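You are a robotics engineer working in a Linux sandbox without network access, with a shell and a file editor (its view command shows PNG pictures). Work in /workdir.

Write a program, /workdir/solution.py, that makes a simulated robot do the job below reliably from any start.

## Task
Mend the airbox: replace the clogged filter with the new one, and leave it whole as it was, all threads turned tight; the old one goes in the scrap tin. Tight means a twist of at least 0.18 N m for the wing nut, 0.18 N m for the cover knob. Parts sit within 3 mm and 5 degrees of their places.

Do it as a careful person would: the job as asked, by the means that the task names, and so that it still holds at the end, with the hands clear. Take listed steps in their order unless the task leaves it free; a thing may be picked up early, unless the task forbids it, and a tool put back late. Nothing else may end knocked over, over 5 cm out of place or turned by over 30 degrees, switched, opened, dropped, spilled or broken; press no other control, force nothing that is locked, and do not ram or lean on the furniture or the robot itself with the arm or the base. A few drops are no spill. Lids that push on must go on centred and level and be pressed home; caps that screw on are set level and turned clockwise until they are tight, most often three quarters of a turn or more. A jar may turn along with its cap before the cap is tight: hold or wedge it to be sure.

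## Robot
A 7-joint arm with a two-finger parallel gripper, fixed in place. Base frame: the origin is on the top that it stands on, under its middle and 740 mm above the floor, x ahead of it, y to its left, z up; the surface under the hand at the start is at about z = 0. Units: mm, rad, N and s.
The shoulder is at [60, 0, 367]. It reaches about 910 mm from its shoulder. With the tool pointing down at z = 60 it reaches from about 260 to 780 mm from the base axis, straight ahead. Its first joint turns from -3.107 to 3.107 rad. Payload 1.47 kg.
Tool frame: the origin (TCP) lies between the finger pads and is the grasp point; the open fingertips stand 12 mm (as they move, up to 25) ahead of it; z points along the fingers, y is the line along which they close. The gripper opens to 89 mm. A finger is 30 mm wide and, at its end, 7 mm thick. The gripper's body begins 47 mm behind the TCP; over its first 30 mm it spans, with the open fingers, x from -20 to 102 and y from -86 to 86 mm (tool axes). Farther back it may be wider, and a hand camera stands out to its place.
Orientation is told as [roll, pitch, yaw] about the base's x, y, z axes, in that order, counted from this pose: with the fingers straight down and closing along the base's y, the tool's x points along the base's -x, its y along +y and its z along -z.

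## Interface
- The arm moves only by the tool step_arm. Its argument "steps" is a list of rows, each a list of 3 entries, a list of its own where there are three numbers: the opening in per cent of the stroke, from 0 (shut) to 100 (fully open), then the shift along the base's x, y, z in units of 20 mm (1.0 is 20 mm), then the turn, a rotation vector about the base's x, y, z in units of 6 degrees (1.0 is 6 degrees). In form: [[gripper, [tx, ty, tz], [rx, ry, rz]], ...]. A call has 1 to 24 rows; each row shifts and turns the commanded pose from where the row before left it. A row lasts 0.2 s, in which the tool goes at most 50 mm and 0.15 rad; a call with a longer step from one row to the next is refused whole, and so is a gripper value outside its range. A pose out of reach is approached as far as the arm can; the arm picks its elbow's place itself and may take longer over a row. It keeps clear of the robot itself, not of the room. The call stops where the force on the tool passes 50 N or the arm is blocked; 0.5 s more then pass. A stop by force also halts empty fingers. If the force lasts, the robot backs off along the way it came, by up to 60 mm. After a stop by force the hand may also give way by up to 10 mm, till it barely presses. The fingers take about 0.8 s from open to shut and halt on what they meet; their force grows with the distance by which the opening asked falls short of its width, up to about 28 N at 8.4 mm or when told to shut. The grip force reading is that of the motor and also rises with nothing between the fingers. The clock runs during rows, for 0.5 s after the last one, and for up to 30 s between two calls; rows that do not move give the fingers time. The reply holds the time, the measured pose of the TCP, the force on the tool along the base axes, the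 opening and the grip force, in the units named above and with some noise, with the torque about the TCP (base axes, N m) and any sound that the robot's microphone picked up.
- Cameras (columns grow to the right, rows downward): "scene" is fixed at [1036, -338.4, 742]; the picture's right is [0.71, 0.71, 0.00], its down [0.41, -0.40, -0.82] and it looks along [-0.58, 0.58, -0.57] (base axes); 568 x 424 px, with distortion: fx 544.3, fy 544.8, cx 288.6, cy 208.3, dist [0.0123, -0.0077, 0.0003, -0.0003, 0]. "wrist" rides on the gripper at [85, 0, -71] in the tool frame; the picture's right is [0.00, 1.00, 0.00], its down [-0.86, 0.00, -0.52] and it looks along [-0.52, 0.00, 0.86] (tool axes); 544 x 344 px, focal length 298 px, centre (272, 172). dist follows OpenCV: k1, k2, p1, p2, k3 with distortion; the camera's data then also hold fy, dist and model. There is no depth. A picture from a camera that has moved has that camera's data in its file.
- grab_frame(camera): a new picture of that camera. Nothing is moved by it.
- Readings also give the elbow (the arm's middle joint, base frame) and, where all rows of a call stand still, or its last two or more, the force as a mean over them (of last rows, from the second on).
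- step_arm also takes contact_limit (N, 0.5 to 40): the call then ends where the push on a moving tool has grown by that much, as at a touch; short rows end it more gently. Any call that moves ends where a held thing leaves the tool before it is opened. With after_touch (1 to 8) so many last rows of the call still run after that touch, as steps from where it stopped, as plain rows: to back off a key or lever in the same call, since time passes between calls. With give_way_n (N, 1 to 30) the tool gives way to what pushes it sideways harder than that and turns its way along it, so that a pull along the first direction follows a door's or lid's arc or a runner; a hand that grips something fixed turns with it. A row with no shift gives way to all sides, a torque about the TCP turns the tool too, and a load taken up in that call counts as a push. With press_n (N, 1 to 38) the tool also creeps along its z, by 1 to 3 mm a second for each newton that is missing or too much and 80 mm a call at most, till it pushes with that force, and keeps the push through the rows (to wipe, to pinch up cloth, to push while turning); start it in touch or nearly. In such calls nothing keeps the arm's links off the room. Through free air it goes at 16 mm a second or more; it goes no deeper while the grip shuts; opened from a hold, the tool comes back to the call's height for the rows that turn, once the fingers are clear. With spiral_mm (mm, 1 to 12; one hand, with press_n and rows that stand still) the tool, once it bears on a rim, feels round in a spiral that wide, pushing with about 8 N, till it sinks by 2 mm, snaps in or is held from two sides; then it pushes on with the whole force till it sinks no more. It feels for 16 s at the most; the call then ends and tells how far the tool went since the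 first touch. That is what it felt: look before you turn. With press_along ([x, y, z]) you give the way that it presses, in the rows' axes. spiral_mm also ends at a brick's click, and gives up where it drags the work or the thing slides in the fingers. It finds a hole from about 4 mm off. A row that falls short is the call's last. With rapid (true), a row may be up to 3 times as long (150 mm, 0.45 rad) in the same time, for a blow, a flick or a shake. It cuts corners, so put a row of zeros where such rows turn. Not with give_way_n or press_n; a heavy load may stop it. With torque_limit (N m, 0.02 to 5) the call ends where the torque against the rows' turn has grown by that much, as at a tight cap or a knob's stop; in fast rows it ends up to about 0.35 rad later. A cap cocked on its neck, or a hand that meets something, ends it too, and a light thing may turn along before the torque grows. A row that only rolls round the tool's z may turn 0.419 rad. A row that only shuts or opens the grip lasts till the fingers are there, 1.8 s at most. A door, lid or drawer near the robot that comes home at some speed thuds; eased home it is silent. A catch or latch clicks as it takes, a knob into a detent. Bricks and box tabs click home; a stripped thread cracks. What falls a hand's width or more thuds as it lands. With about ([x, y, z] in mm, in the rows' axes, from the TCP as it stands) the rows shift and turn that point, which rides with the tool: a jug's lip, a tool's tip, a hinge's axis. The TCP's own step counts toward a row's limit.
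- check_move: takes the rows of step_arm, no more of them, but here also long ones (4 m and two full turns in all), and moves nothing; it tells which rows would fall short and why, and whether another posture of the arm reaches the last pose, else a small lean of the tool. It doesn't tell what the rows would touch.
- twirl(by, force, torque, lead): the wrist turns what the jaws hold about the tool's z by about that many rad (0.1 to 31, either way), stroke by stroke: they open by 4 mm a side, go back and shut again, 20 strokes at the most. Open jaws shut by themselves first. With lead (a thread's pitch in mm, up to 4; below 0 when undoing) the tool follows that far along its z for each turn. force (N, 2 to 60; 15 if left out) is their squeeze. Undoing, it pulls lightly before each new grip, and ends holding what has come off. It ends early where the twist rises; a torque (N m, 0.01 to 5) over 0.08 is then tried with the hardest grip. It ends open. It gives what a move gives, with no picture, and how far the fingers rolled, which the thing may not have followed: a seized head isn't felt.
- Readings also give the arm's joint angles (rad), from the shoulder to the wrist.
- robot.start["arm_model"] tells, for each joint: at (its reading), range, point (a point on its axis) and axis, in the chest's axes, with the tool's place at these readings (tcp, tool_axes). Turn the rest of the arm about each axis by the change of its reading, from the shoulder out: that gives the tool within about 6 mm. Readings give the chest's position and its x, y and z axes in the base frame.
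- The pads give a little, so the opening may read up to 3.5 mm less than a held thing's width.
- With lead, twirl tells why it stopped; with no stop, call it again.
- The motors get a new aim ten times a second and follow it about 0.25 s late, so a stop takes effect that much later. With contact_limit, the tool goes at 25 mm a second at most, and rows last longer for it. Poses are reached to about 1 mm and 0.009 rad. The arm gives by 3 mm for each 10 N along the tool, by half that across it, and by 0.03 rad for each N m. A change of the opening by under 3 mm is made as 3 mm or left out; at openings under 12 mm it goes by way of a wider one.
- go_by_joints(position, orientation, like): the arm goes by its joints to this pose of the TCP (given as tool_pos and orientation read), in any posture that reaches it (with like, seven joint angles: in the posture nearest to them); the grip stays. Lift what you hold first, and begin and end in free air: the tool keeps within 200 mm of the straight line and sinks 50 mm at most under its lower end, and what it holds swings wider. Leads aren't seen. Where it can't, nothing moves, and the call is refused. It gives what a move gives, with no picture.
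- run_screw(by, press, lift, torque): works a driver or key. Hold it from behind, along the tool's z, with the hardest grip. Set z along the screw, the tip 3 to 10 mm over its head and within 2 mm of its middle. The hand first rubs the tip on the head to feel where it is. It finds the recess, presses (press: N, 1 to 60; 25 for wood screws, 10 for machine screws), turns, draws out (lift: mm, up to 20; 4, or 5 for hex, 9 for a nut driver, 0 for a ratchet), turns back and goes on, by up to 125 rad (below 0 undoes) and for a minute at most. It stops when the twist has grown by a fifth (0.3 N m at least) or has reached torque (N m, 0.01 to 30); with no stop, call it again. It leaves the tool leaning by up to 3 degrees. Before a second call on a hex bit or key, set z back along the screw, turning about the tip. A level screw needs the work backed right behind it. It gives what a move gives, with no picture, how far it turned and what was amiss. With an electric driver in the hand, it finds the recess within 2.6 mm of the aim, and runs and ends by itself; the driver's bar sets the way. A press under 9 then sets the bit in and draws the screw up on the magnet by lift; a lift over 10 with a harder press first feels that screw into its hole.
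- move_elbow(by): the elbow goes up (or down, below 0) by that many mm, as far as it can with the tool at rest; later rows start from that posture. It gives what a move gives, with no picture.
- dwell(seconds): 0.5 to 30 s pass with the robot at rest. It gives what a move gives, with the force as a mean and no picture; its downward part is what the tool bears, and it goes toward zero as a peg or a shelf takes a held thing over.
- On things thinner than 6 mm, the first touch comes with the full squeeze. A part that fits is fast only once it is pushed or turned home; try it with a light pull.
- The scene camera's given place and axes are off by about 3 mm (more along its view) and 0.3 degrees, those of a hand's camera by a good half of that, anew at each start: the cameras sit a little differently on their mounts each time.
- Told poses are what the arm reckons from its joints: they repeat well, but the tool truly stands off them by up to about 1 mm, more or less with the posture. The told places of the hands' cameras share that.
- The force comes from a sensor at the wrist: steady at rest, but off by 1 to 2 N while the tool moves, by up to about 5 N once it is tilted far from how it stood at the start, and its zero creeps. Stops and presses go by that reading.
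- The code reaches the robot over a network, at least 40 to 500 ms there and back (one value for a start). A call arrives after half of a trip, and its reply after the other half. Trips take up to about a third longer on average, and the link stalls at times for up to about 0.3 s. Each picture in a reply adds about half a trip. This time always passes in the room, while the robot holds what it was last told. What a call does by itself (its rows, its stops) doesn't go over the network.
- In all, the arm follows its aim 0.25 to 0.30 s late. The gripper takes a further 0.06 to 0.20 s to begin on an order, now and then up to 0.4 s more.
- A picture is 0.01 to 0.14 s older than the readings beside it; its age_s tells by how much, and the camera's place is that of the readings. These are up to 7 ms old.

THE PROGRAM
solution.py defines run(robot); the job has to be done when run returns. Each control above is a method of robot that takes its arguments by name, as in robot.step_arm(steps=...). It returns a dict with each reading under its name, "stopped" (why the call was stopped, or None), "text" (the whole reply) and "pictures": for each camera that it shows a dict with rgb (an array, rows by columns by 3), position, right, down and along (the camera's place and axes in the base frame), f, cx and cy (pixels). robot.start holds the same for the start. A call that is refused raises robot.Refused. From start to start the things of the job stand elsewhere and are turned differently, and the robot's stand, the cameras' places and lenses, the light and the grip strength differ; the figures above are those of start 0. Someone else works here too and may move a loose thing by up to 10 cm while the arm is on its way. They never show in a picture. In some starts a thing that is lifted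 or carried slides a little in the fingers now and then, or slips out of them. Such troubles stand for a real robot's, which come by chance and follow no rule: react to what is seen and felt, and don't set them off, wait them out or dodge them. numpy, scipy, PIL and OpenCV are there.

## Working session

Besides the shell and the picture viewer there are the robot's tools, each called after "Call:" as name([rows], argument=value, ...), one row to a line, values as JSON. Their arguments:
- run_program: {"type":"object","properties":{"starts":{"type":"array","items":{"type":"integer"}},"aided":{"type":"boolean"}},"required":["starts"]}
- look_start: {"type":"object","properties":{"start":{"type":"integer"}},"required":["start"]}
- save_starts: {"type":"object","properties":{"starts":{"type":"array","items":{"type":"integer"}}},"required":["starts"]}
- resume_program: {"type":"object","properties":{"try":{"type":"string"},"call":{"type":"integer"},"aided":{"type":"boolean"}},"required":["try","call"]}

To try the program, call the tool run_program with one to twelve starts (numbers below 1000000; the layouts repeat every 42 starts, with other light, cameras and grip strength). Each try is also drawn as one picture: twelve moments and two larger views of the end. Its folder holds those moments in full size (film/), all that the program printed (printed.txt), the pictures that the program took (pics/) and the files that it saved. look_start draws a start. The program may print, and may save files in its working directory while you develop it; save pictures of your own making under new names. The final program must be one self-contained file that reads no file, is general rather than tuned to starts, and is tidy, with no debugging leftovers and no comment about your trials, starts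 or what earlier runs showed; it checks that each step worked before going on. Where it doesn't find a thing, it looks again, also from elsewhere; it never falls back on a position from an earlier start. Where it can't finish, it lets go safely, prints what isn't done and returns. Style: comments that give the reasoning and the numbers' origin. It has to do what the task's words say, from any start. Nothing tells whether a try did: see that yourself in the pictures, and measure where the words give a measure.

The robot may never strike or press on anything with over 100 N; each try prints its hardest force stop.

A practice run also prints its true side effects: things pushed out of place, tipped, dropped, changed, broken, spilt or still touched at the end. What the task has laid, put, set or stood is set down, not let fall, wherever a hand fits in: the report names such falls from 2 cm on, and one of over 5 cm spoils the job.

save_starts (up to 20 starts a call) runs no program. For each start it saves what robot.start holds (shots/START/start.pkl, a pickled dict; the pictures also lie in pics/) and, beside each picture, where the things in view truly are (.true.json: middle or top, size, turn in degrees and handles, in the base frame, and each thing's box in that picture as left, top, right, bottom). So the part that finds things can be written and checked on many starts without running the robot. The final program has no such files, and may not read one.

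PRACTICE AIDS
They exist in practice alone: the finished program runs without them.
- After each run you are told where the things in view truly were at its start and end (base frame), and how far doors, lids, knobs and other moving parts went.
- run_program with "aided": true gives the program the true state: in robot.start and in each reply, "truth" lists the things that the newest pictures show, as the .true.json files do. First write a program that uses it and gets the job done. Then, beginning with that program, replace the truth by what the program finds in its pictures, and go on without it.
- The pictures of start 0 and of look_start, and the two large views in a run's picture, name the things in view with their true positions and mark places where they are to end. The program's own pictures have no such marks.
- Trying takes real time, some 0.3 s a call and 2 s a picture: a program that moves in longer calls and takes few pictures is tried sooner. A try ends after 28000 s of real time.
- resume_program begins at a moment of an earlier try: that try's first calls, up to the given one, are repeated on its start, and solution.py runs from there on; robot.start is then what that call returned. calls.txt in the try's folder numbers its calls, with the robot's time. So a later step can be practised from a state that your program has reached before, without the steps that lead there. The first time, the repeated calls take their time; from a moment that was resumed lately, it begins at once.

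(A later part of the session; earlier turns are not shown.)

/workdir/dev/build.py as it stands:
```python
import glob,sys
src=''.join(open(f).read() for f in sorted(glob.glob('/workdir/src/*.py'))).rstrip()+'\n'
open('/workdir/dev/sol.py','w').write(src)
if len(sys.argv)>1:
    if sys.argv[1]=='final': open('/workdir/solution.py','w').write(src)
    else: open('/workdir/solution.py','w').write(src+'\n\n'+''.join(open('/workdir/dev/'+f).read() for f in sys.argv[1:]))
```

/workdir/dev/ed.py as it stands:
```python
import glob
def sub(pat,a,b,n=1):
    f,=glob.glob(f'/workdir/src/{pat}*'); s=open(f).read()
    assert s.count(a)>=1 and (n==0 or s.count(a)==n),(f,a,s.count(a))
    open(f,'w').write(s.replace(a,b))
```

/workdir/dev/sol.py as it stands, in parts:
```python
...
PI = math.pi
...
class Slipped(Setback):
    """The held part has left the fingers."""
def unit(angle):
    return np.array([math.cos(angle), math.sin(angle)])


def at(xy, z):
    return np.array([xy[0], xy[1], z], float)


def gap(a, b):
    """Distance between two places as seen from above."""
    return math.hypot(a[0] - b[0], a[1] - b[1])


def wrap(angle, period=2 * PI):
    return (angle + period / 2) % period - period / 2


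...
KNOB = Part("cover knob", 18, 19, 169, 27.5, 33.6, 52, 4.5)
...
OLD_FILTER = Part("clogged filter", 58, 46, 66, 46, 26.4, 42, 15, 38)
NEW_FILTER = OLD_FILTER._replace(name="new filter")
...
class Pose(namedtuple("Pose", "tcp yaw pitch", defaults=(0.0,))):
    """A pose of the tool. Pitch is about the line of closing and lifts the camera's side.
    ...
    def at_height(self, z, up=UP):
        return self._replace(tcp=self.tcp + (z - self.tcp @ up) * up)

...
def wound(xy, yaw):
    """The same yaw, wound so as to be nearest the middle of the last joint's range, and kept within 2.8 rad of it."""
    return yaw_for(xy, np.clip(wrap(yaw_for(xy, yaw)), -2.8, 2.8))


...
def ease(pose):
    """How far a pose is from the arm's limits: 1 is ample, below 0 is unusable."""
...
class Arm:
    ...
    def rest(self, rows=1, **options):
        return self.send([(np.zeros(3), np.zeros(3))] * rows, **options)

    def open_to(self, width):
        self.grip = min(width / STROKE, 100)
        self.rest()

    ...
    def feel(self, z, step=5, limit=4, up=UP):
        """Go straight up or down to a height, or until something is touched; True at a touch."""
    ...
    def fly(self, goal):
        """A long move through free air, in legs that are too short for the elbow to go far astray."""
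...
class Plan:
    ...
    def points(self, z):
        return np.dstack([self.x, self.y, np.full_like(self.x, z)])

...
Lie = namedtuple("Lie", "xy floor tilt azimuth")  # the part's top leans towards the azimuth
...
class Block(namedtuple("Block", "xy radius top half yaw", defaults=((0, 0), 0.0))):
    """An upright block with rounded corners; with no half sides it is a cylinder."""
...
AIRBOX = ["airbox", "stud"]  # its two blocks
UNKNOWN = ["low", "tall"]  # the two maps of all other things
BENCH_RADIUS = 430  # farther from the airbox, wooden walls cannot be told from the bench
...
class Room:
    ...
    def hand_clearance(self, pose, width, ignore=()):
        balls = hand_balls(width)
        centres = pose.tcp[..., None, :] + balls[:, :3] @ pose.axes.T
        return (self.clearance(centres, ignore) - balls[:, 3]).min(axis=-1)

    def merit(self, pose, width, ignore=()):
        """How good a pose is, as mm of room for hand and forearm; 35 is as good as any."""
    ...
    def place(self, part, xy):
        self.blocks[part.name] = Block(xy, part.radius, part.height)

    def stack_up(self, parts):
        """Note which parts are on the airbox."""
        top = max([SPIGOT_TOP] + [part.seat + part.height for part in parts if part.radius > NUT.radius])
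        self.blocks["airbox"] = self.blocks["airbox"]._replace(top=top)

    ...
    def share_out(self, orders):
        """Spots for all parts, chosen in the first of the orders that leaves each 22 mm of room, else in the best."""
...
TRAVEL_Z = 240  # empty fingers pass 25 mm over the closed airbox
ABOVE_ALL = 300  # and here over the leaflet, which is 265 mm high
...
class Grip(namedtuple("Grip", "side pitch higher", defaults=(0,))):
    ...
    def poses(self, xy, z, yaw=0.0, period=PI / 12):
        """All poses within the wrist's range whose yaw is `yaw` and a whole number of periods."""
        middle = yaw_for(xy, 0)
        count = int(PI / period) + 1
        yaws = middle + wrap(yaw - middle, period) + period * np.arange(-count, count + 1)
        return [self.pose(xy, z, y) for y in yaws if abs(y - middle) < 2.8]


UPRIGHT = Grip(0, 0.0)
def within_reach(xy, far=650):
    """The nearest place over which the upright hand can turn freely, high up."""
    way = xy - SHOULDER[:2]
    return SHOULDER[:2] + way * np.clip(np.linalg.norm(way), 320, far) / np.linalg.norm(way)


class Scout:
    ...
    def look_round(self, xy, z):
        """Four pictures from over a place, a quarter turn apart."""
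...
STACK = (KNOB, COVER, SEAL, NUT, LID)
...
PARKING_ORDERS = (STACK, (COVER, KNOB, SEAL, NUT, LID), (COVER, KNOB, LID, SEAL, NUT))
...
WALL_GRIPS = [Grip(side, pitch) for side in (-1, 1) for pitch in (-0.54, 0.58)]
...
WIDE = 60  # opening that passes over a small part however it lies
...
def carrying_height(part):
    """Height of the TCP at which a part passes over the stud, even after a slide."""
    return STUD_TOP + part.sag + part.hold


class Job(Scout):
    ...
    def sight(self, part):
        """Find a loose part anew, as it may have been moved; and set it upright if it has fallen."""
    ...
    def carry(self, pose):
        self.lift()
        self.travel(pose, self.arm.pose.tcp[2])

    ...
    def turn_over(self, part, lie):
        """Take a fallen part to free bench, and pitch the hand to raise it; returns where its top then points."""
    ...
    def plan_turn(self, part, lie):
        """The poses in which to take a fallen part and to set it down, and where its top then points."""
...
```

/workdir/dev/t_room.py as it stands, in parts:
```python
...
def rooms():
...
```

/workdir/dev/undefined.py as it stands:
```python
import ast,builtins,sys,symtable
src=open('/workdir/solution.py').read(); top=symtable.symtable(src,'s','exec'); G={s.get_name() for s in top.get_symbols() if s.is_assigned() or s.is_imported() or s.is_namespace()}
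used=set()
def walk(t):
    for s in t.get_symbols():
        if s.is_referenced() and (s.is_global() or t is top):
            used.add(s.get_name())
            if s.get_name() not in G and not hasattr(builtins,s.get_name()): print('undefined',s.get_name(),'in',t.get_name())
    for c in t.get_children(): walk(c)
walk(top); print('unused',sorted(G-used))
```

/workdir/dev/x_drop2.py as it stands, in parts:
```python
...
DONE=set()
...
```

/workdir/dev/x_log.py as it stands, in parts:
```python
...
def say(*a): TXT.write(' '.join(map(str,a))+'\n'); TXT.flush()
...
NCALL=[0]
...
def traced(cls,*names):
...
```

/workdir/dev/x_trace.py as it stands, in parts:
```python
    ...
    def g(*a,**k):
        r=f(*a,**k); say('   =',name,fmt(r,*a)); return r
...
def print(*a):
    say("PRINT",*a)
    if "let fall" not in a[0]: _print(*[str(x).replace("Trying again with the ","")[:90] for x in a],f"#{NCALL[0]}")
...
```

View /tmp/a.png

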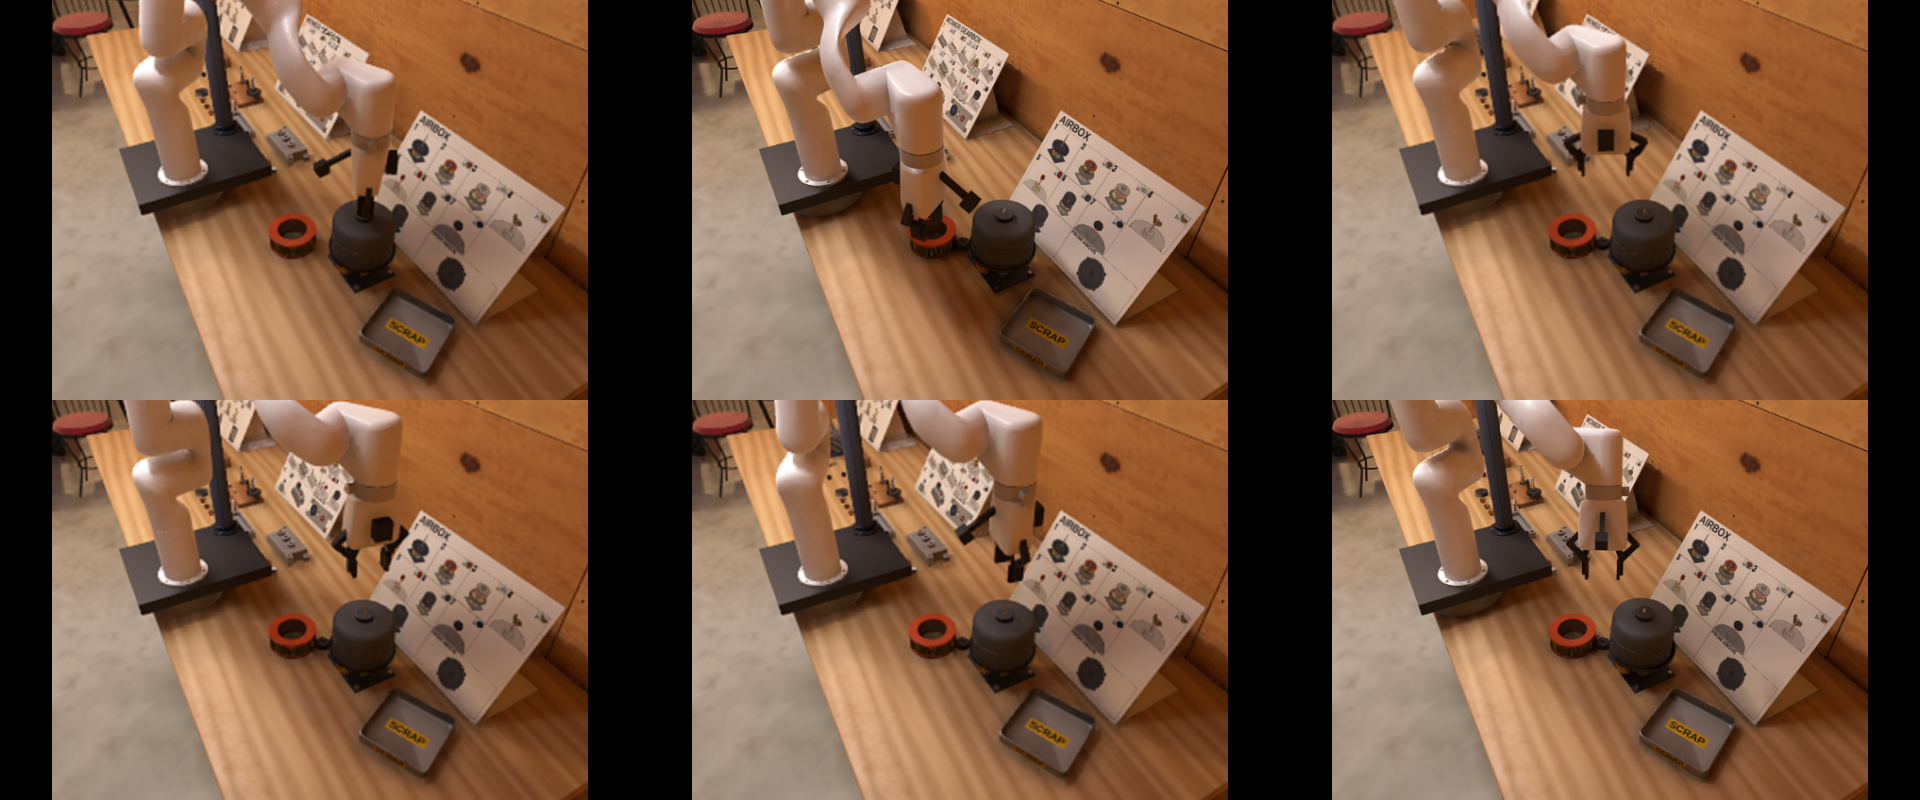

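```bash
cd /workdir
python3 - <<'E'
import sys; sys.path.insert(0,'dev')
from ed import sub
sub('40','''    """The hand as balls (x, y, z, radius) in the tool's axes, from the robot's description."""''',
'''    """The hand as balls (x, y, z, radius) in the tool's axes, from the robot's description.

    The camera is on one side of it; on the other, a box stands 66 mm out from 84 mm behind the TCP.
    """''')
sub('40','''        balls += [(0, side * (width / 2 + 20), -22, 20), (0, side * 55, -75, 32)]''',
'''        balls += [(0, side * (width / 2 + 20), -22, 20), (0, side * 55, -75, 32), (-50, side * 8, -100, 22)]''')
E
python3 dev/build.py; cat > dev/t_nook.py <<'E'
from t_room import *
R=dict(rooms())
class J(Job):
    def __init__(s,room): s.room=room; s.axis=room.axis
for s,lie in ((2,Lie(np.array([383,165.]),0,0,0)),(17,Lie(np.array([383,242.]),0,0,0)),(10,Lie(np.array([35,425.]),0,PI/2,math.radians(140))),(5,Lie(np.array([417,447.]),0,PI,0))):
    room=R[s]; room.blocks['stud']=Block(room.axis,5,188); j=J(room); room.place(KNOB,lie.xy)
    a=math.atan2(*(room.axis-lie.xy)[::-1])
    print(s,'r',round(gap(room.axis,lie.xy)),'dir',round(a,2),'filter',round(gap(room.blocks['new filter'].xy,lie.xy)))
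    for P in ((-0.35, 0, 0.35, 0.7, 1.0),(-0.35,-0.2, 0, 0.35, 0.7, 1.0)):
        sol.PITCHES=P
        pose,goal,top=j.plan_turn(KNOB,lie)
        print('  ',len(P),'yaw-dir',round(wrap(pose.yaw-a),2),'pitch',pose.pitch,goal.pitch,'merit',round(room.merit(pose,WIDE,[KNOB.name]+UNKNOWN)),round(room.merit(pose,WIDE,[KNOB.name])),'hand',{n:round(float(room.hand_clearance(pose,WIDE,[k for k in list(room.blocks)+UNKNOWN if k!=n]))) for n in ('airbox','new filter','low','tall')},'ease',round(ease(pose),2))
E
cd dev && OMP_NUM_THREADS=1 python3 t_nook.py
```

```text
2 r 122 dir 0.66 filter 82
   5 yaw-dir -0.66 pitch 0 0 merit -14 -14 hand {'airbox': -14, 'new filter': -2, 'low': 2, 'tall': 136} ease 0.13
   6 yaw-dir -0.66 pitch 0 0 merit -14 -14 hand {'airbox': -14, 'new filter': -2, 'low': 2, 'tall': 136} ease 0.13
17 r 108 dir 0.47 filter 77
   5 yaw-dir -0.99 pitch -0.35 -0.35 merit -20 -20 hand {'airbox': -18, 'new filter': -20, 'low': 20, 'tall': 60} ease 0.33
   6 yaw-dir -0.99 pitch -0.35 -0.35 merit -20 -20 hand {'airbox': -18, 'new filter': -20, 'low': 20, 'tall': 60} ease 0.33
10 r 106 dir 0.91 filter 70
   5 yaw-dir -0.56 pitch -0.35 1.0 merit -25 -25 hand {'airbox': -6, 'new filter': -25, 'low': 5, 'tall': 103} ease 0.66
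   6 yaw-dir -0.04 pitch -0.2 -0.35 merit -23 -23 hand {'airbox': -23, 'new filter': -18, 'low': 7, 'tall': 122} ease 0.05
5 r 155 dir -1.49 filter 158
   5 yaw-dir 0.45 pitch 0 1.0 merit 14 -48 hand {'airbox': 14, 'new filter': 30, 'low': -14, 'tall': -48} ease 1
   6 yaw-dir 0.45 pitch 0 1.0 merit 14 -48 hand {'airbox': 14, 'new filter': 30, 'low': -14, 'tall': -48} ease 1
```

```bash
cd /workdir && python3 - <<'E'
import sys; sys.path.insert(0,'dev')
from ed import sub
sub('40','''BENCH_RADIUS = 430  # farther from the airbox, wooden walls cannot be told from the bench''',
'''BENCH_RADIUS = 410  # from the airbox to the nearest wall, which is wooden and cannot be told from the bench''')
sub('50','''    def best_pose(self, poses, width, ignore):''',
'''    def vantage(self, xy, far=650):
        """The nearest place from which to look about. The camera stands 113 mm out, and is to keep off the walls."""
        foot = self.axis * np.clip(xy @ self.axis / (self.axis @ self.axis), 0, 1)
        return within_reach(foot + (xy - foot) / max(gap(xy, foot) / (BENCH_RADIUS - 125), 1), far)

    def best_pose(self, poses, width, ignore):''')
sub('50','centre, views = within_reach(xy, 700), []','centre, views = self.vantage(xy, 700), []')
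sub('50','yield self.look_round(within_reach(centre), ABOVE_ALL), (centre, 340)','yield self.look_round(self.vantage(centre), ABOVE_ALL), (centre, 340)')
sub('50','self.look_round(within_reach(lean.top[:2] + 120 * lean.normal[:2]), ABOVE_ALL)','self.look_round(self.vantage(lean.top[:2] + 120 * lean.normal[:2]), ABOVE_ALL)')
E
python3 dev/build.py; cat dev/t_nf.py | head -30; cat > dev/t_least.py <<'E'
from t_room import *
for s,room in rooms():
    room.blocks['stud']=Block(room.axis,5,188)
    sp=room.share_out(PARKING_ORDERS)
    for p,xy in sp.items(): room.place(p,xy)
    m=[round(max(min(room.merit(q,p.opening,[p.name]) for q in (pose,pose.at_height(TRAVEL_Z))) for pose in UPRIGHT.poses(xy,p.hold))) for p,xy in sp.items()]
    room.stack_up([])
    def best(xy,floor,ign): return [round(max(min(room.merit(q,42,ign) for q in (pose,pose.at_height(carrying_height(NEW_FILTER)))) for pose in g.poses(xy,floor+46,period=0.3))) for g in WALL_GRIPS]
    print(s,m,[round(gap(xy,room.axis)) for xy in sp.values()],'new',best(room.blocks['new filter'].xy,0,['new filter']),'tin',best(room.blocks['tin'].xy,4,['tin']),'box',best(room.axis,66,AIRBOX))
E
cd dev && OMP_NUM_THREADS=1 python3 t_least.py
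```

```text
from t_room import *
from multiprocessing import Pool
def best(room,xy,name,floor=0):
    return max(min(room.merit(q,42,[name]) for q in (p,p.at_height(243))) for g in WALL_GRIPS for p in g.poses(xy,46+floor,period=0.3))
def job(a):
    s,room=a; nf=room.blocks['new filter'].xy
    spots=room.share_out(PARKING_ORDERS); room.stack_up([]); free=best(room,nf,'new filter')
    for q in STACK: room.place(q,spots[q])
    m=best(room,nf,'new filter'); t=best(room,room.blocks['tin'].xy,'tin',4); rng=np.random.default_rng(s); M=[]
    for _ in range(200):
        xy=nf+rng.uniform(40,100)*unit(rng.uniform(0,7))
        if room.clearance(at(xy,0),['new filter'])>58+5: M.append(round(best(room,xy,'new filter')))
        if len(M)==8: break
    return f"{s}: free {free:.0f} parked {m:.0f} tin {t:.0f} moved {sorted(M)[:4]}"
if __name__=='__main__':
    print(*Pool(8).map(job,list(rooms())),sep='\n')
0 [30, 35, 26, 30, 35] [179, 209, 198, 208, 288] new [25, -3, 31, -3] tin [35, 35, 35, 35] box [35, 35, 35, 35]
1 [28, 35, 16, 17, 24] [180, 200, 218, 252, 306] new [34, 27, 34, 35] tin [7, 3, 1, 35] box [35, 35, 35, 35]
2 [13, 35, 25, 13, 16] [180, 236, 271, 190, 301] new [25, -1, 27, -1] tin [33, 11, 12, 32] box [35, 35, 35, 35]
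3 [23, 35, 31, 27, 35] [175, 228, 184, 187, 280] new [16, 1, 17, 0] tin [35, 35, 35, 35] box [35, 35, 35, 35]
4 [35, 29, 35, 22, 22] [209, 192, 292, 248, 304] new [-1, -10, 16, -1] tin [35, 35, 35, 35] box [35, 35, 35, 35]
5 [30, 35, 20, 13, 13] [184, 212, 200, 245, 296] new [32, 33, 25, 26] tin [35, 35, 35, 35] box [35, 35, 35, 35]
6 [29, 35, 29, 31, 25] [175, 215, 184, 184, 269] new [16, 4, 27, 18] tin [30, 35, 24, 35] box [35, 35, 35, 35]
7 [35, 17, 31, 22, 12] [214, 230, 307, 291, 170] new [-2, 12, 19, -1] tin [35, 35, 35, 35] box [35, 35, 35, 35]
8 [35, 27, 35, 30, 27] [209, 198, 279, 262, 291] new [17, 11, 14, -3] tin [35, 35, 29, 35] box [35, 35, 35, 35]
9 [5, 35, 29, 35, 35] [180, 225, 184, 201, 269] new [26, 22, 34, -1] tin [35, 35, 35, 35] box [35, 35, 35, 35]
10 [4, 35, 5, 11, 11] [177, 240, 162, 161, 291] new [21, -6, 17, -1] tin [35, 32, 19, 35] box [35, 35, 35, 35]
11 [4, 35, 21, 30, 35] [188, 214, 184, 237, 278] new [18, -1, 18, -1] tin [33, 35, 35, 35] box [35, 35, 35, 35]
12 [35, 19, 20, 25, 34] [228, 201, 296, 241, 306] new [18, -1, 25, 4] tin [35, 35, 35, 35] box [35, 35, 35, 35]
13 [21, 35, 35, 35, 31] [177, 211, 219, 251, 305] new [19, -1, 18, -6] tin [35, 35, 35, 35] box [35, 35, 35, 35]
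14 [4, 35, 27, 30, 26] [180, 218, 191, 239, 307] new [15, 1, 17, 0] tin [35, 35, 35, 35] box [35, 35, 35, 35]
15 [6, 35, 24, 35, 35] [179, 264, 177, 241, 265] new [34, 16, 31, 35] tin [35, 35, 35, 35] box [35, 35, 35, 35]
16 [22, 35, 26, 31, 35] [180, 225, 197, 233, 293] new [-2, -23, 21, -1] tin [35, 35, 35, 35] box [35, 35, 35, 35]
17 [4, 35, 20, 24, 18] [180, 251, 192, 260, 293] new [22, 9, 32, 14] tin [35, 23, 18, 35] box [35, 35, 35, 35]
18 [24, 35, 17, 29, 19] [175, 221, 210, 247, 292] new [28, 27, 18, 21] tin [30, 25, 17, 35] box [35, 35, 35, 35]
19 [5, 35, 28, 31, 31] [180, 233, 186, 197, 266] new [18, 22, 18, -4] tin [35, 35, 35, 35] box [35, 35, 35, 35]
20 [30, 35, 10, 18, 22] [180, 250, 242, 245, 320] new [-10, -25, 25, -24] tin [35, 35, 35, 17] box [35, 35, 35, 35]
21 [30, 35, 20, 29, 30] [180, 215, 184, 238, 302] new [22, -26, 34, -27] tin [24, 32, 35, 33] box [35, 35, 35, 35]
22 [35, 26, 26, 30, 21] [212, 180, 180, 221, 293] new [34, -20, 34, -20] tin [35, 35, 35, 35] box [35, 35, 35, 35]
23 [35, 29, 33, 23, 18] [220, 192, 272, 262, 306] new [18, -1, 32, 7] tin [35, 35, 35, 35] box [35, 35, 35, 35]
24 [26, 35, 26, 35, 35] [175, 220, 198, 247, 270] new [34, -1, 16, -22] tin [28, 35, 23, 35] box [35, 35, 35, 35]
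25 [6, 35, 30, 28, 23] [178, 231, 182, 228, 212] new [16, 24, 22, 14] tin [10, 11, 1, 12] box [35, 35, 35, 35]
26 [35, 16, 35, 3, 9] [247, 178, 200, 166, 236] new [23, 14, 18, 2] tin [7, 13, 8, 25] box [35, 35, 35, 35]
27 [26, 35, 18, 32, 9] [192, 230, 253, 292, 311] new [16, -50, 12, -49] tin [12, 22, 32, 14] box [35, 35, 35, 35]
28 [5, 35, 35, 30, 7] [202, 218, 268, 310, 305] new [4, -35, 4, -36] tin [35, 35, 35, 35] box [35, 35, 35, 35]
29 [13, 29, 21, 27, 35] [184, 212, 184, 237, 286] new [17, 7, 19, 14] tin [35, 35, 35, 35] box [35, 35, 35, 35]
```

```bash
cd /workdir && python3 - <<'E'
import sys; sys.path.insert(0,'dev')
from ed import sub
sub('60','''            top = self.turn_over(part, lie)
''','''            merit, pose, goal, top = self.plan_turn(part, lie)
            if merit < -5 and not lie.floor and NEW_FILTER in self.loose:
                # There will be more room once the airbox is open and the new filter is off the bench.
                return lie.xy
            self.turn_over(part, pose, goal)
''')
sub('60','''    def turn_over(self, part, lie):
        """Take a fallen part to free bench, and pitch the hand to raise it; returns where its top then points."""
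        arm = self.arm
        pose, goal, top = self.plan_turn(part, lie)
''','''    def turn_over(self, part, pose, goal):
        """Take a fallen part to free bench, and pitch the hand to raise it."""
        arm = self.arm
''')
sub('60','''        arm.fly(goal._replace(pitch=0).at_height(TRAVEL_Z))
        return top
''','''        arm.fly(goal._replace(pitch=0).at_height(TRAVEL_Z))
''')
sub('60','''        """The poses in which to take a fallen part and to set it down, and where its top then points."""''',
'''        """The best way to move a fallen part: merit, poses to take it and set it down, where its top then points."""''')
sub('60','''                plans.append((merit + after[2] - abs(pitch) / 2, pose, goal, after))
        return max(plans, key=lambda plan: plan[0])[1:]''','''                plans.append((merit + after[2] - abs(pitch) / 2, pose, goal, after))
        return max(plans, key=lambda plan: plan[0])''')
sub('60','''    def put_on(self, part):
''','''    def make_ready(self, part):
        if part in self.fallen:
            self.sight(part)

    def put_on(self, part):
''')
sub('60','''        return ([(f"take off the {part.name}", self.take_off, part) for part in STACK]
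                + [("put the clogged filter in the tin", self.scrap, OLD_FILTER), ("fit the new filter", self.fit, NEW_FILTER)]
                + [(f"put on the {part.name}", self.put_on, part) for part in reversed(STACK)])''',
'''        return [*((f"take off the {part.name}", self.take_off, part) for part in STACK),
                ("put the clogged filter in the tin", self.scrap, OLD_FILTER),
                ("fit the new filter", self.fit, NEW_FILTER),
                ("have the cover knob ready", self.make_ready, KNOB),
                *((f"put on the {part.name}", self.put_on, part) for part in reversed(STACK))]''')
E
cat dev/x_drop5.py; cat dev/build.py
```

```text
# ======== development: the whole job, with wide parts let fall near the airbox
import random
_carry=Job.carry; DONE={}
RANGE={COVER:(2,20),LID:(2,45),OLD_FILTER:(20,130),NEW_FILTER:(10,130)}
def carry(self,pose):
    arm=self.arm; part,grip=arm.held; names=[f.name for f in traceback.extract_stack()]
    first=('slide_on' in names) if part is not OLD_FILTER else ('scrap' in names and 'lay_flat' not in names)
    if part in RANGE and first and part not in DONE:
        DONE[part]=1; random.seed(int(self.axis.sum()*1e5)+len(part.name)); r=random.uniform(*RANGE[part]); self.lift()
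        if part is OLD_FILTER: near,far=arm.pose,pose
        else: near,far=pose,arm.pose
        way=at((far.tcp-near.tcp)[:2]/gap(far.tcp,near.tcp),0)
        _carry(self,near._replace(tcp=near.tcp+r*way)); arm.held=None; arm.open_to(part.opening+10); arm.rest(5)
        raise Slipped(f'let fall at {r:.0f}')
    _carry(self,pose)
Job.carry=carry
import glob,sys
src=''.join(open(f).read() for f in sorted(glob.glob('/workdir/src/*.py'))).rstrip()+'\n'
open('/workdir/dev/sol.py','w').write(src)
if len(sys.argv)>1:
    if sys.argv[1]=='final': open('/workdir/solution.py','w').write(src)
    else: open('/workdir/solution.py','w').write(src+'\n\n'+''.join(open('/workdir/dev/'+f).read() for f in sys.argv[1:]))
```

```bash
cd /workdir && cat > dev/x_drop7.py <<'E'
# ======== development: the whole job, with the knob let fall into the nook by the airbox
import random
traced(Job,'turn_over','make_ready')
_park=Job.park; DONE={}
def park(self):
    arm=self.arm; part,grip=arm.held
    if part is KNOB and not DONE:
        DONE[part]=1; random.seed(int(self.axis.sum()*1e5)); w=self.room.blocks[NEW_FILTER.name].xy-self.axis
        a=math.atan2(w[1],w[0])+random.choice((-1,1))*random.uniform(0.4,0.7); xy=self.axis+random.uniform(102,118)*unit(a)
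        self.carry(Pose(at(xy,0),wound(xy,a-PI))); arm.feel(50); arm.held=None; arm.open_to(50); arm.rest(5)
        raise Slipped('let fall')
    _park(self)
Job.park=park
_pt=Job.plan_turn
def plan_turn(self,part,lie):
    r=_pt(self,part,lie); say('PLAN',part.name,'r',round(gap(lie.xy,self.axis)),'tilt',round(lie.tilt,1),'merit',round(r[0],1),'pitch',r[1].pitch,r[2].pitch,f'#{NCALL[0]}'); return r
Job.plan_turn=plan_turn
E
python3 dev/build.py x_log.py x_trace.py x_drop7.py && python3 dev/undefined.py
```

```text
unused ['STK']
```

Call:
run_program(starts=[126,128,136,143,129,130,134,137,140,146,147,153], aided=true)

```text
start 126: the program ran to its end; ended at 1351 s after 753 calls; force stops 0; side effects: none; picture: runs/045_start126/film.png
truly, at the start (base frame, mm): new filter middle [274.0, 178.0, 23.0], turned -163.0 degrees; airbox cover middle [480.0, 240.0, 117.0], turned 0.0 degrees; cover knob middle [480.0, 240.0, 178.0], turned 0.0 degrees; air scrap top [676.0, 208.0, 4.0], turned -16.0 degrees
truly, at the end (base frame, mm): airbox cover middle [479.0, 240.0, 117.0], turned -1.0 degrees; cover knob middle [480.0, 240.0, 178.0], turned 17.0 degrees; clogged filter middle [683.0, 210.0, 27.0], turned -1.0 degrees; air scrap top [676.0, 208.0, 4.0], turned -16.0 degrees; scrap tin middle [676.0, 208.0, 14.0], turned -16.0 degrees; leaflet middle [686.0, 446.0, 133.0], turned -5.0 degrees
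cover knob: it slipped out of the fingers. #399
The airbox is mended, and the clogged filter is in the tin. #751

start 128: the program ran to its end; ended at 1665 s after 1218 calls; force stops 0; side effects: none; picture: runs/045_start128/film.png
truly, at the start (base frame, mm): new filter middle [304.0, 142.0, 23.0], turned 132.0 degrees; airbox cover middle [480.0, 240.0, 117.0], turned 0.0 degrees; cover knob middle [480.0, 240.0, 178.0], turned 0.0 degrees; air scrap top [688.0, 250.0, 4.0], turned 11.0 degrees
truly, at the end (base frame, mm): airbox cover middle [481.0, 240.0, 117.0], turned 0.0 degrees; cover knob middle [480.0, 240.0, 178.0], turned -64.0 degrees; clogged filter middle [685.0, 251.0, 27.0], turned -16.0 degrees; air scrap top [688.0, 250.0, 4.0], turned 11.0 degrees; leaflet middle [523.0, 471.0, 133.0], turned -5.0 degrees; scrap tin middle [688.0, 250.0, 14.0], turned 11.0 degrees
wing nut: it slipped out of the fingers. #263
wing nut: it slipped out of the fingers. #287
wing nut: it slipped out of the fingers. #311
wing nut: it slipped out of the fingers. #333
wing nut: the wing nut was not found. #634
cover knob: something is in the hand's way. #785
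cover knob: something is in the hand's way. #832
The airbox is mended, and the clogged filter is in the tin. #1213

start 136: the program ran to its end; ended at 1321 s after 733 calls; force stops 0; side effects: none; picture: runs/045_start136/film.png
truly, at the start (base frame, mm): new filter middle [28.0, 355.0, 23.0], turned -115.0 degrees; airbox cover middle [99.0, 509.0, 117.0], turned 45.0 degrees; cover knob middle [99.0, 509.0, 178.0], turned 45.0 degrees; air scrap top [277.0, 637.0, 4.0], turned 44.0 degrees
truly, at the end (base frame, mm): airbox cover middle [98.0, 509.0, 117.0], turned 44.0 degrees; cover knob middle [99.0, 509.0, 178.0], turned -14.0 degrees; clogged filter middle [279.0, 631.0, 27.0], turned -92.0 degrees; air scrap top [277.0, 637.0, 4.0], turned 44.0 degrees; scrap tin middle [277.0, 637.0, 14.0], turned 44.0 degrees; leaflet middle [44.0, 808.0, 133.0], turned 47.0 degrees
filter lid: it slipped out of the fingers. #449
The airbox is mended, and the clogged filter is in the tin. #731

start 143: the program ran to its end; ended at 1317 s after 691 calls; force stops 0; side effects: none; picture: runs/045_start143/film.png
truly, at the start (base frame, mm): new filter middle [333.0, 183.0, 23.0], turned 1.0 degrees; airbox cover middle [480.0, 290.0, 117.0], turned 0.0 degrees; cover knob middle [480.0, 290.0, 178.0], turned 0.0 degrees; air scrap top [683.0, 276.0, 4.0], turned 26.0 degrees
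truly, at the end (base frame, mm): airbox cover middle [480.0, 291.0, 117.0], turned -16.0 degrees; cover knob middle [480.0, 290.0, 178.0], turned -162.0 degrees; clogged filter middle [679.0, 274.0, 27.0], turned 1.0 degrees; air scrap top [683.0, 276.0, 4.0], turned 26.0 degrees; leaflet middle [524.0, 503.0, 133.0], turned 1.0 degrees; scrap tin middle [683.0, 276.0, 14.0], turned 26.0 degrees
The airbox is mended, and the clogged filter is in the tin. #690

start 129: the program ran to its end; ended at 1146 s after 693 calls; force stops 0; side effects: none; picture: runs/045_start129/film.png
truly, at the start (base frame, mm): new filter middle [325.0, 261.0, 23.0], turned -137.0 degrees; airbox cover middle [480.0, 290.0, 117.0], turned 0.0 degrees; cover knob middle [480.0, 290.0, 178.0], turned 0.0 degrees; air scrap top [715.0, 303.0, 4.0], turned -8.0 degrees
truly, at the end (base frame, mm): airbox cover middle [480.0, 291.0, 117.0], turned 0.0 degrees; cover knob middle [480.0, 290.0, 178.0], turned 49.0 degrees; clogged filter middle [721.0, 306.0, 27.0], turned -1.0 degrees; air scrap top [715.0, 303.0, 4.0], turned -8.0 degrees; leaflet middle [649.0, 538.0, 133.0], turned -4.0 degrees; scrap tin middle [715.0, 303.0, 14.0], turned -8.0 degrees
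The airbox is mended, and the clogged filter is in the tin. #692

start 130: the program ran to its end; ended at 1649 s after 852 calls; force stops 0; side effects: none; picture: runs/045_start130/film.png
truly, at the start (base frame, mm): new filter middle [250.0, 249.0, 23.0], turned 149.0 degrees; airbox cover middle [430.0, 240.0, 117.0], turned 0.0 degrees; cover knob middle [430.0, 240.0, 178.0], turned 0.0 degrees; air scrap top [637.0, 239.0, 4.0], turned -22.0 degrees
truly, at the end (base frame, mm): airbox cover middle [430.0, 241.0, 117.0], turned -15.0 degrees; cover knob middle [430.0, 240.0, 178.0], turned -81.0 degrees; clogged filter middle [630.0, 237.0, 27.0], turned 1.0 degrees; air scrap top [637.0, 239.0, 4.0], turned -22.0 degrees; leaflet middle [452.0, 472.0, 133.0], turned 1.0 degrees; scrap tin middle [637.0, 239.0, 14.0], turned -22.0 degrees
The airbox is mended, and the clogged filter is in the tin. #851

start 134: the program ran to its end; ended at 1286 s after 766 calls; force stops 0; side effects: none; picture: runs/045_start134/film.png
truly, at the start (base frame, mm): new filter middle [306.0, 186.0, 23.0], turned 4.0 degrees; airbox cover middle [480.0, 240.0, 117.0], turned 0.0 degrees; cover knob middle [480.0, 240.0, 178.0], turned 0.0 degrees; air scrap top [653.0, 231.0, 4.0], turned -9.0 degrees; leaflet middle [545.0, 445.0, 133.0], turned 4.0 degrees
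truly, at the end (base frame, mm): new filter middle [481.0, 240.0, 89.0], turned -99.0 degrees; filter lid middle [591.0, -41.0, 12.0], turned 150.0 degrees; stud seal middle [670.0, 69.0, 6.0], turned 29.0 degrees; airbox cover middle [420.0, 41.0, 51.0], turned 1.0 degrees; wing nut middle [691.0, 9.0, 10.0], turned 133.0 degrees; cover knob middle [601.0, 129.0, 10.0], turned -78.0 degrees; clogged filter middle [650.0, 228.0, 27.0], turned 1.0 degrees; air scrap top [653.0, 231.0, 4.0], turned -9.0 degrees; scrap tin middle [653.0, 231.0, 14.0], turned -9.0 degrees; rocker arm middle [780.0, 48.0, 7.0], turned -12.0 degrees; leaflet middle [545.0, 445.0, 133.0], turned 4.0 degrees
Giving up: the cover knob cannot be stood up. Not done: have the cover knob ready, put on  #765

start 137: the program ran to its end; ended at 671 s after 622 calls; force stops 0; side effects: air knob on the floor; picture: runs/045_start137/film.png
truly, at the start (base frame, mm): new filter middle [198.0, 247.0, 23.0], turned 12.0 degrees; airbox cover middle [380.0, 240.0, 117.0], turned 0.0 degrees; cover knob middle [380.0, 240.0, 178.0], turned 0.0 degrees; air scrap top [600.0, 207.0, 4.0], turned 17.0 degrees; gear cover middle [-150.0, 295.0, 23.0], turned 0.0 degrees
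truly, at the end (base frame, mm): new filter middle [198.0, 247.0, 23.0], turned 12.0 degrees; airbox cover middle [380.0, 240.0, 117.0], turned 0.0 degrees; air scrap top [600.0, 207.0, 4.0], turned 17.0 degrees; scrap tin middle [600.0, 207.0, 14.0], turned 17.0 degrees; rocker arm middle [680.0, 48.0, 7.0], turned -12.0 degrees
cover knob: the cover knob was not found. #186
cover knob: the cover knob was missed. #196
cover knob: the cover knob was not found. #303
cover knob: the cover knob was missed. #313
cover knob: the cover knob was not found. #402
cover knob: the cover knob was missed. #413
cover knob: the cover knob was not found. #522
cover knob: the cover knob was missed. #532
Giving up: the cover knob was not found. Not done: take off the cover knob, take off the c #621

start 140: the program ran to its end; ended at 1527 s after 993 calls; force stops 2, the hardest at 50 N; side effects: none; picture: runs/045_start140/film.png
truly, at the start (base frame, mm): new filter middle [187.0, 255.0, 23.0], turned -98.0 degrees; airbox cover middle [380.0, 290.0, 117.0], turned 0.0 degrees; cover knob middle [380.0, 290.0, 178.0], turned 0.0 degrees; air scrap top [629.0, 290.0, 4.0], turned -1.0 degrees
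truly, at the end (base frame, mm): new filter middle [381.0, 290.0, 89.0], turned -131.0 degrees; filter lid middle [88.0, 391.0, 12.0], turned -135.0 degrees; stud seal middle [520.0, 151.0, 6.0], turned -86.0 degrees; airbox cover middle [307.0, 112.0, 51.0], turned -6.0 degrees; wing nut middle [539.0, 91.0, 10.0], turned 99.0 degrees; cover knob middle [295.0, 222.0, 10.0], turned -84.0 degrees; clogged filter middle [637.0, 294.0, 27.0], turned 0.0 degrees; air scrap top [629.0, 290.0, 4.0], turned -1.0 degrees; leaflet middle [382.0, 533.0, 133.0], turned 4.0 degrees
cover: it slipped out of the fingers. #148
cover knob: something is in the hand's way. #443
cover knob: something is in the hand's way. #535
cover knob: something is in the hand's way. #582
cover knob: the fallen cover knob was missed. #633
cover knob: the fallen cover knob was missed. #685
cover knob: something is in the hand's way. #732
cover knob: the fallen cover knob was missed. #782
cover knob: the fallen cover knob was missed. #832
cover knob: the fallen cover knob was missed. #884
Giving up: the fallen cover knob was missed. Not done: have the cover knob ready, put on t #991

start 146: the program ran to its end; ended at 1279 s after 766 calls; force stops 0; side effects: none; picture: runs/045_start146/film.png
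truly, at the start (base frame, mm): new filter middle [197.0, 188.0, 23.0], turned 133.0 degrees; airbox cover middle [330.0, 290.0, 117.0], turned 0.0 degrees; cover knob middle [330.0, 290.0, 178.0], turned 0.0 degrees; air scrap top [452.0, 140.0, 4.0], turned -33.0 degrees; scrap tin middle [452.0, 140.0, 14.0], turned -33.0 degrees; rocker arm middle [630.0, 98.0, 7.0], turned -12.0 degrees
truly, at the end (base frame, mm): airbox cover middle [330.0, 290.0, 117.0], turned -30.0 degrees; cover knob middle [330.0, 290.0, 178.0], turned 32.0 degrees; clogged filter middle [456.0, 140.0, 27.0], turned -18.0 degrees; air scrap top [452.0, 140.0, 4.0], turned -33.0 degrees; leaflet middle [367.0, 542.0, 133.0], turned -1.0 degrees; scrap tin middle [452.0, 140.0, 14.0], turned -33.0 degrees
new filter: the new filter has been moved. #444
The airbox is mended, and the clogged filter is in the tin. #765

start 147: the program ran to its end; ended at 905 s after 757 calls; force stops 0; side effects: none; picture: runs/045_start147/film.png
truly, at the start (base frame, mm): new filter middle [271.0, -87.0, 23.0], turned 174.0 degrees; airbox cover middle [474.0, -63.0, 117.0], turned -45.0 degrees; cover knob middle [474.0, -63.0, 178.0], turned -45.0 degrees; air scrap top [658.0, -209.0, 4.0], turned -17.0 degrees
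truly, at the end (base frame, mm): new filter middle [271.0, -87.0, 23.0], turned 174.0 degrees; airbox cover middle [474.0, -64.0, 117.0], turned -45.0 degrees; cover knob middle [390.0, -68.0, 17.0], turned 118.0 degrees; air scrap top [658.0, -209.0, 4.0], turned -17.0 degrees; scrap tin middle [658.0, -209.0, 14.0], turned -17.0 degrees; rocker arm middle [550.0, -411.0, 7.0], turned -57.0 degrees; leaflet middle [729.0, 51.0, 133.0], turned -39.0 degrees
cover knob: the cover knob was not found. #210
cover knob: the cover knob was missed. #225
cover knob: the cover knob was not found. #337
cover knob: the cover knob was missed. #352
cover knob: the cover knob was not found. #488
cover knob: the cover knob was missed. #497
cover knob: the cover knob was not found. #631
cover knob: the cover knob was missed. #641
Giving up: the cover knob was not found. Not done: take off the cover knob, take off the c #756

start 153: the program ran to its end; ended at 1735 s after 1040 calls; force stops 0; side effects: none; picture: runs/045_start153/film.png
truly, at the start (base frame, mm): new filter middle [233.0, 45.0, 23.0], turned 121.0 degrees; airbox cover middle [403.0, -63.0, 117.0], turned -45.0 degrees; cover knob middle [403.0, -63.0, 178.0], turned -45.0 degrees; air scrap top [543.0, -219.0, 4.0], turned -48.0 degrees; leaflet middle [706.0, -10.0, 133.0], turned -51.0 degrees
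truly, at the end (base frame, mm): new filter middle [404.0, -64.0, 89.0], turned 105.0 degrees; filter lid middle [363.0, -364.0, 12.0], turned -150.0 degrees; stud seal middle [424.0, 146.0, 6.0], turned -61.0 degrees; airbox cover middle [243.0, -212.0, 51.0], turned -75.0 degrees; wing nut middle [403.0, 206.0, 10.0], turned 116.0 degrees; cover knob middle [262.0, 237.0, 10.0], turned 2.0 degrees; clogged filter middle [549.0, -224.0, 27.0], turned -80.0 degrees; air scrap top [543.0, -219.0, 4.0], turned -48.0 degrees; gear cover middle [67.0, 350.0, 23.0], turned -45.0 degrees; oil seal middle [34.0, 260.0, 4.0], turned -45.0 degrees
cover knob: the fallen cover knob was missed. #668
Giving up: the cover knob cannot be stood up. Not done: have the cover knob ready, put on  #1039
```

```bash
cd /workdir; for s in 134 153 140 128; do echo == $s; grep "^PLAN\|^DROP\|^PRINT" runs/045_start$s/log.txt | cut -c1-150; done
```

```text
== 134
PRINT Trying again with the cover knob: let fall.
DROP cover knob hand [419.0, 148.0, 75.0] fall 48 r 111 -> [384.0, 185.0, 10.0] tilt 180 moved 51 #93
PLAN cover knob r 111 tilt 3.1 merit -29.5 pitch 0 1.0 #132
PLAN cover knob r 110 tilt 3.1 merit -11.3 pitch 0 0.7 #382
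PLAN cover knob r 177 tilt 3.1 merit 4.3 pitch -0.35 0.7 #426
PLAN cover knob r 165 tilt 3.1 merit 4.3 pitch -0.35 0.7 #473
PLAN cover knob r 163 tilt 3.1 merit 4.3 pitch -0.35 0.7 #522
PLAN cover knob r 165 tilt 3.1 merit 4.3 pitch -0.35 0.7 #567
PLAN cover knob r 123 tilt 3.1 merit -0.3 pitch -0.35 0.7 #647
PLAN cover knob r 164 tilt 3.1 merit 4.3 pitch -0.35 0.7 #695
PLAN cover knob r 165 tilt 3.1 merit 4.3 pitch -0.35 0.7 #742
PRINT Giving up: the cover knob cannot be stood up. Not done: have the cover knob ready, put on the filter lid, put on the wing nut, put on the seal, 
== 153
PRINT Trying again with the cover knob: let fall.
DROP cover knob hand [344.0, 28.0, 75.0] fall 47 r 109 -> [294.0, 1.0, 10.0] tilt 180 moved 57 #94
PLAN cover knob r 127 tilt 3.1 merit -29.2 pitch -0.35 1.0 #136
PLAN cover knob r 125 tilt 3.1 merit -29.0 pitch -0.35 0.7 #386
PLAN cover knob r 368 tilt 3.1 merit 4.0 pitch 0.7 -0.35 #434
PLAN cover knob r 333 tilt 3.1 merit 4.3 pitch -0.35 0.7 #476
PLAN cover knob r 366 tilt 3.1 merit 3.9 pitch -0.35 0.7 #522
PLAN cover knob r 372 tilt 3.1 merit 4.3 pitch -0.35 0.7 #567
PLAN cover knob r 368 tilt 3.1 merit 4.0 pitch 0.7 -0.35 #614
PLAN cover knob r 330 tilt 3.1 merit 4.3 pitch -0.35 0.7 #656
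PRINT Trying again with the cover knob: the fallen cover knob was missed.
PLAN cover knob r 380 tilt 3.1 merit -5.9 pitch -0.35 0.7 #695
PLAN cover knob r 365 tilt 3.1 merit 4.3 pitch -0.35 0.7 #744
PLAN cover knob r 365 tilt 3.1 merit 4.3 pitch -0.35 0.7 #791
PLAN cover knob r 365 tilt 3.1 merit 4.3 pitch -0.35 0.7 #839
PLAN cover knob r 372 tilt 3.1 merit 3.8 pitch 0.7 -0.35 #885
PLAN cover knob r 345 tilt 3.1 merit 4.3 pitch -0.35 0.7 #926
PLAN cover knob r 375 tilt 3.1 merit 4.3 pitch -0.35 0.7 #973
PLAN cover knob r 372 tilt 3.1 merit 3.8 pitch 0.7 -0.35 #1019
PRINT Giving up: the cover knob cannot be stood up. Not done: have the cover knob ready, put on the filter lid, put on the wing nut, put on the seal, 
== 140
PRINT Trying again with the cover knob: let fall.
DROP cover knob hand [314.0, 211.0, 76.0] fall 48 r 103 -> [295.0, 222.0, 10.0] tilt 0 moved 22 #100
PLAN cover knob r 110 tilt 0.0 merit -31.6 pitch -0.35 -0.35 #139
PRINT Trying again with the cover: it slipped out of the fingers.
DROP cover hand [333.0, 94.0, 314.0] fall 198 r 202 -> [307.0, 112.0, 51.0] tilt 0 moved 31 #152
PLAN cover knob r 110 tilt 0.0 merit -31.6 pitch -0.35 -0.35 #434
PRINT Trying again with the cover knob: something is in the hand's way.
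PLAN cover knob r 110 tilt 0.0 merit -33.1 pitch 0.35 0.35 #525
PRINT Trying again with the cover knob: something is in the hand's way.
PLAN cover knob r 108 tilt 0.0 merit -39.0 pitch 0 0 #574
PRINT Trying again with the cover knob: something is in the hand's way.
PLAN cover knob r 108 tilt 0.0 merit -39.3 pitch 0 0 #622
PRINT Trying again with the cover knob: the fallen cover knob was missed.
PLAN cover knob r 108 tilt 0.0 merit -39.3 pitch 0 0 #674
PRINT Trying again with the cover knob: the fallen cover knob was missed.
PLAN cover knob r 110 tilt 0.0 merit -39.9 pitch 1.0 1.0 #724
PRINT Trying again with the cover knob: something is in the hand's way.
PLAN cover knob r 110 tilt 0.0 merit -40.4 pitch 0 0 #771
PRINT Trying again with the cover knob: the fallen cover knob was missed.
PLAN cover knob r 110 tilt 0.0 merit -40.4 pitch 0 0 #821
PRINT Trying again with the cover knob: the fallen cover knob was missed.
PLAN cover knob r 110 tilt 0.0 merit -42.0 pitch 0 0 #871
PRINT Trying again with the cover knob: the fallen cover knob was missed.
PLAN cover knob r 108 tilt 0.0 merit -39.3 pitch 0 0 #978
PRINT Giving up: the fallen cover knob was missed. Not done: have the cover knob ready, put on the filter lid, put on the wing nut, put on the seal, p
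== 128
PRINT Trying again with the cover knob: let fall.
DROP cover knob hand [424.0, 151.0, 74.0] fall 47 r 104 -> [431.0, 148.0, 10.0] tilt 0 moved 8 #95
PLAN cover knob r 104 tilt 0.0 merit -8.2 pitch 0.7 0.7 #133
PRINT Trying again with the wing nut: it slipped out of the fingers.
DROP wing nut hand [480.0, 240.0, 210.0] fall 182 r 0 -> [480.0, 240.0, 145.0] tilt 0 moved 1 #267
PRINT Trying again with the wing nut: it slipped out of the fingers.
DROP wing nut hand [479.0, 239.0, 185.0] fall 157 r 1 -> [480.0, 240.0, 145.0] tilt 0 moved 2 #291
PRINT Trying again with the wing nut: it slipped out of the fingers.
DROP wing nut hand [480.0, 239.0, 213.0] fall 185 r 0 -> [480.0, 240.0, 145.0] tilt 0 moved 1 #315
PRINT Trying again with the wing nut: it slipped out of the fingers.
DROP wing nut hand [487.0, 216.0, 153.0] fall 125 r 25 -> [480.0, 240.0, 145.0] tilt 0 moved 25 #337
PRINT Trying again with the wing nut: the wing nut was not found.
PLAN cover knob r 105 tilt 0.0 merit -1.0 pitch -0.35 -0.35 #777
PRINT Trying again with the cover knob: something is in the hand's way.
PLAN cover knob r 105 tilt 0.0 merit -6.5 pitch 0.7 0.7 #823
PRINT Trying again with the cover knob: something is in the hand's way.
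PLAN cover knob r 104 tilt 0.0 merit -9.5 pitch 0 0 #870
PRINT The airbox is mended, and the clogged filter is in the tin.
```

```bash
cd /workdir && for s in 134 153; do echo == $s; grep "PIC.*look_closely" runs/045_start$s/log.txt | sed -E 's/^ *PIC ([0-9]+) .*(cover knob:[^t]*t[0-9]+).*/\1 \2/' | cut -c1-60 | awk 'NR%3==0'; done
```

```text
== 134
18 cover knob:[384, 185, 10]y152t180
34 cover knob:[384, 185, 10]y152t180
38 cover knob:[599, 110, 10]y68t180
42 cover knob:[599, 124, 10]y-76t180
46 cover knob:[600, 131, 10]y134t180
50 cover knob:[601, 128, 10]y-45t180
54 cover knob:[538, 131, 10]y129t180
61 cover knob:[538, 131, 10]y129t180
65 cover knob:[598, 126, 10]y-109t180
69 cover knob:[602, 130, 10]y103t180
== 153
18 cover knob:[294, 1, 10]y28t180
34 cover knob:[297, 0, 10]y23t180
38 cover knob:[312, 293, 10]y100t180
42 cover knob:[262, 237, 10]y-91t180
46 cover knob:[302, 287, 10]y61t180
50 cover knob:[315, 297, 10]y-127t180
54 cover knob:[310, 293, 10]y89t180
58 cover knob:[257, 232, 10]y-72t180
62 cover knob:[165, 232, 10]y-71t180
66 cover knob:[318, 291, 10]y78t180
70 cover knob:[318, 291, 10]y-74t180
74 cover knob:[317, 291, 10]y144t180
78 cover knob:[310, 297, 10]y3t180
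82 cover knob:[253, 247, 10]y154t180
86 cover knob:[314, 300, 10]y-35t180
90 cover knob:[309, 296, 10]y-163t180
```

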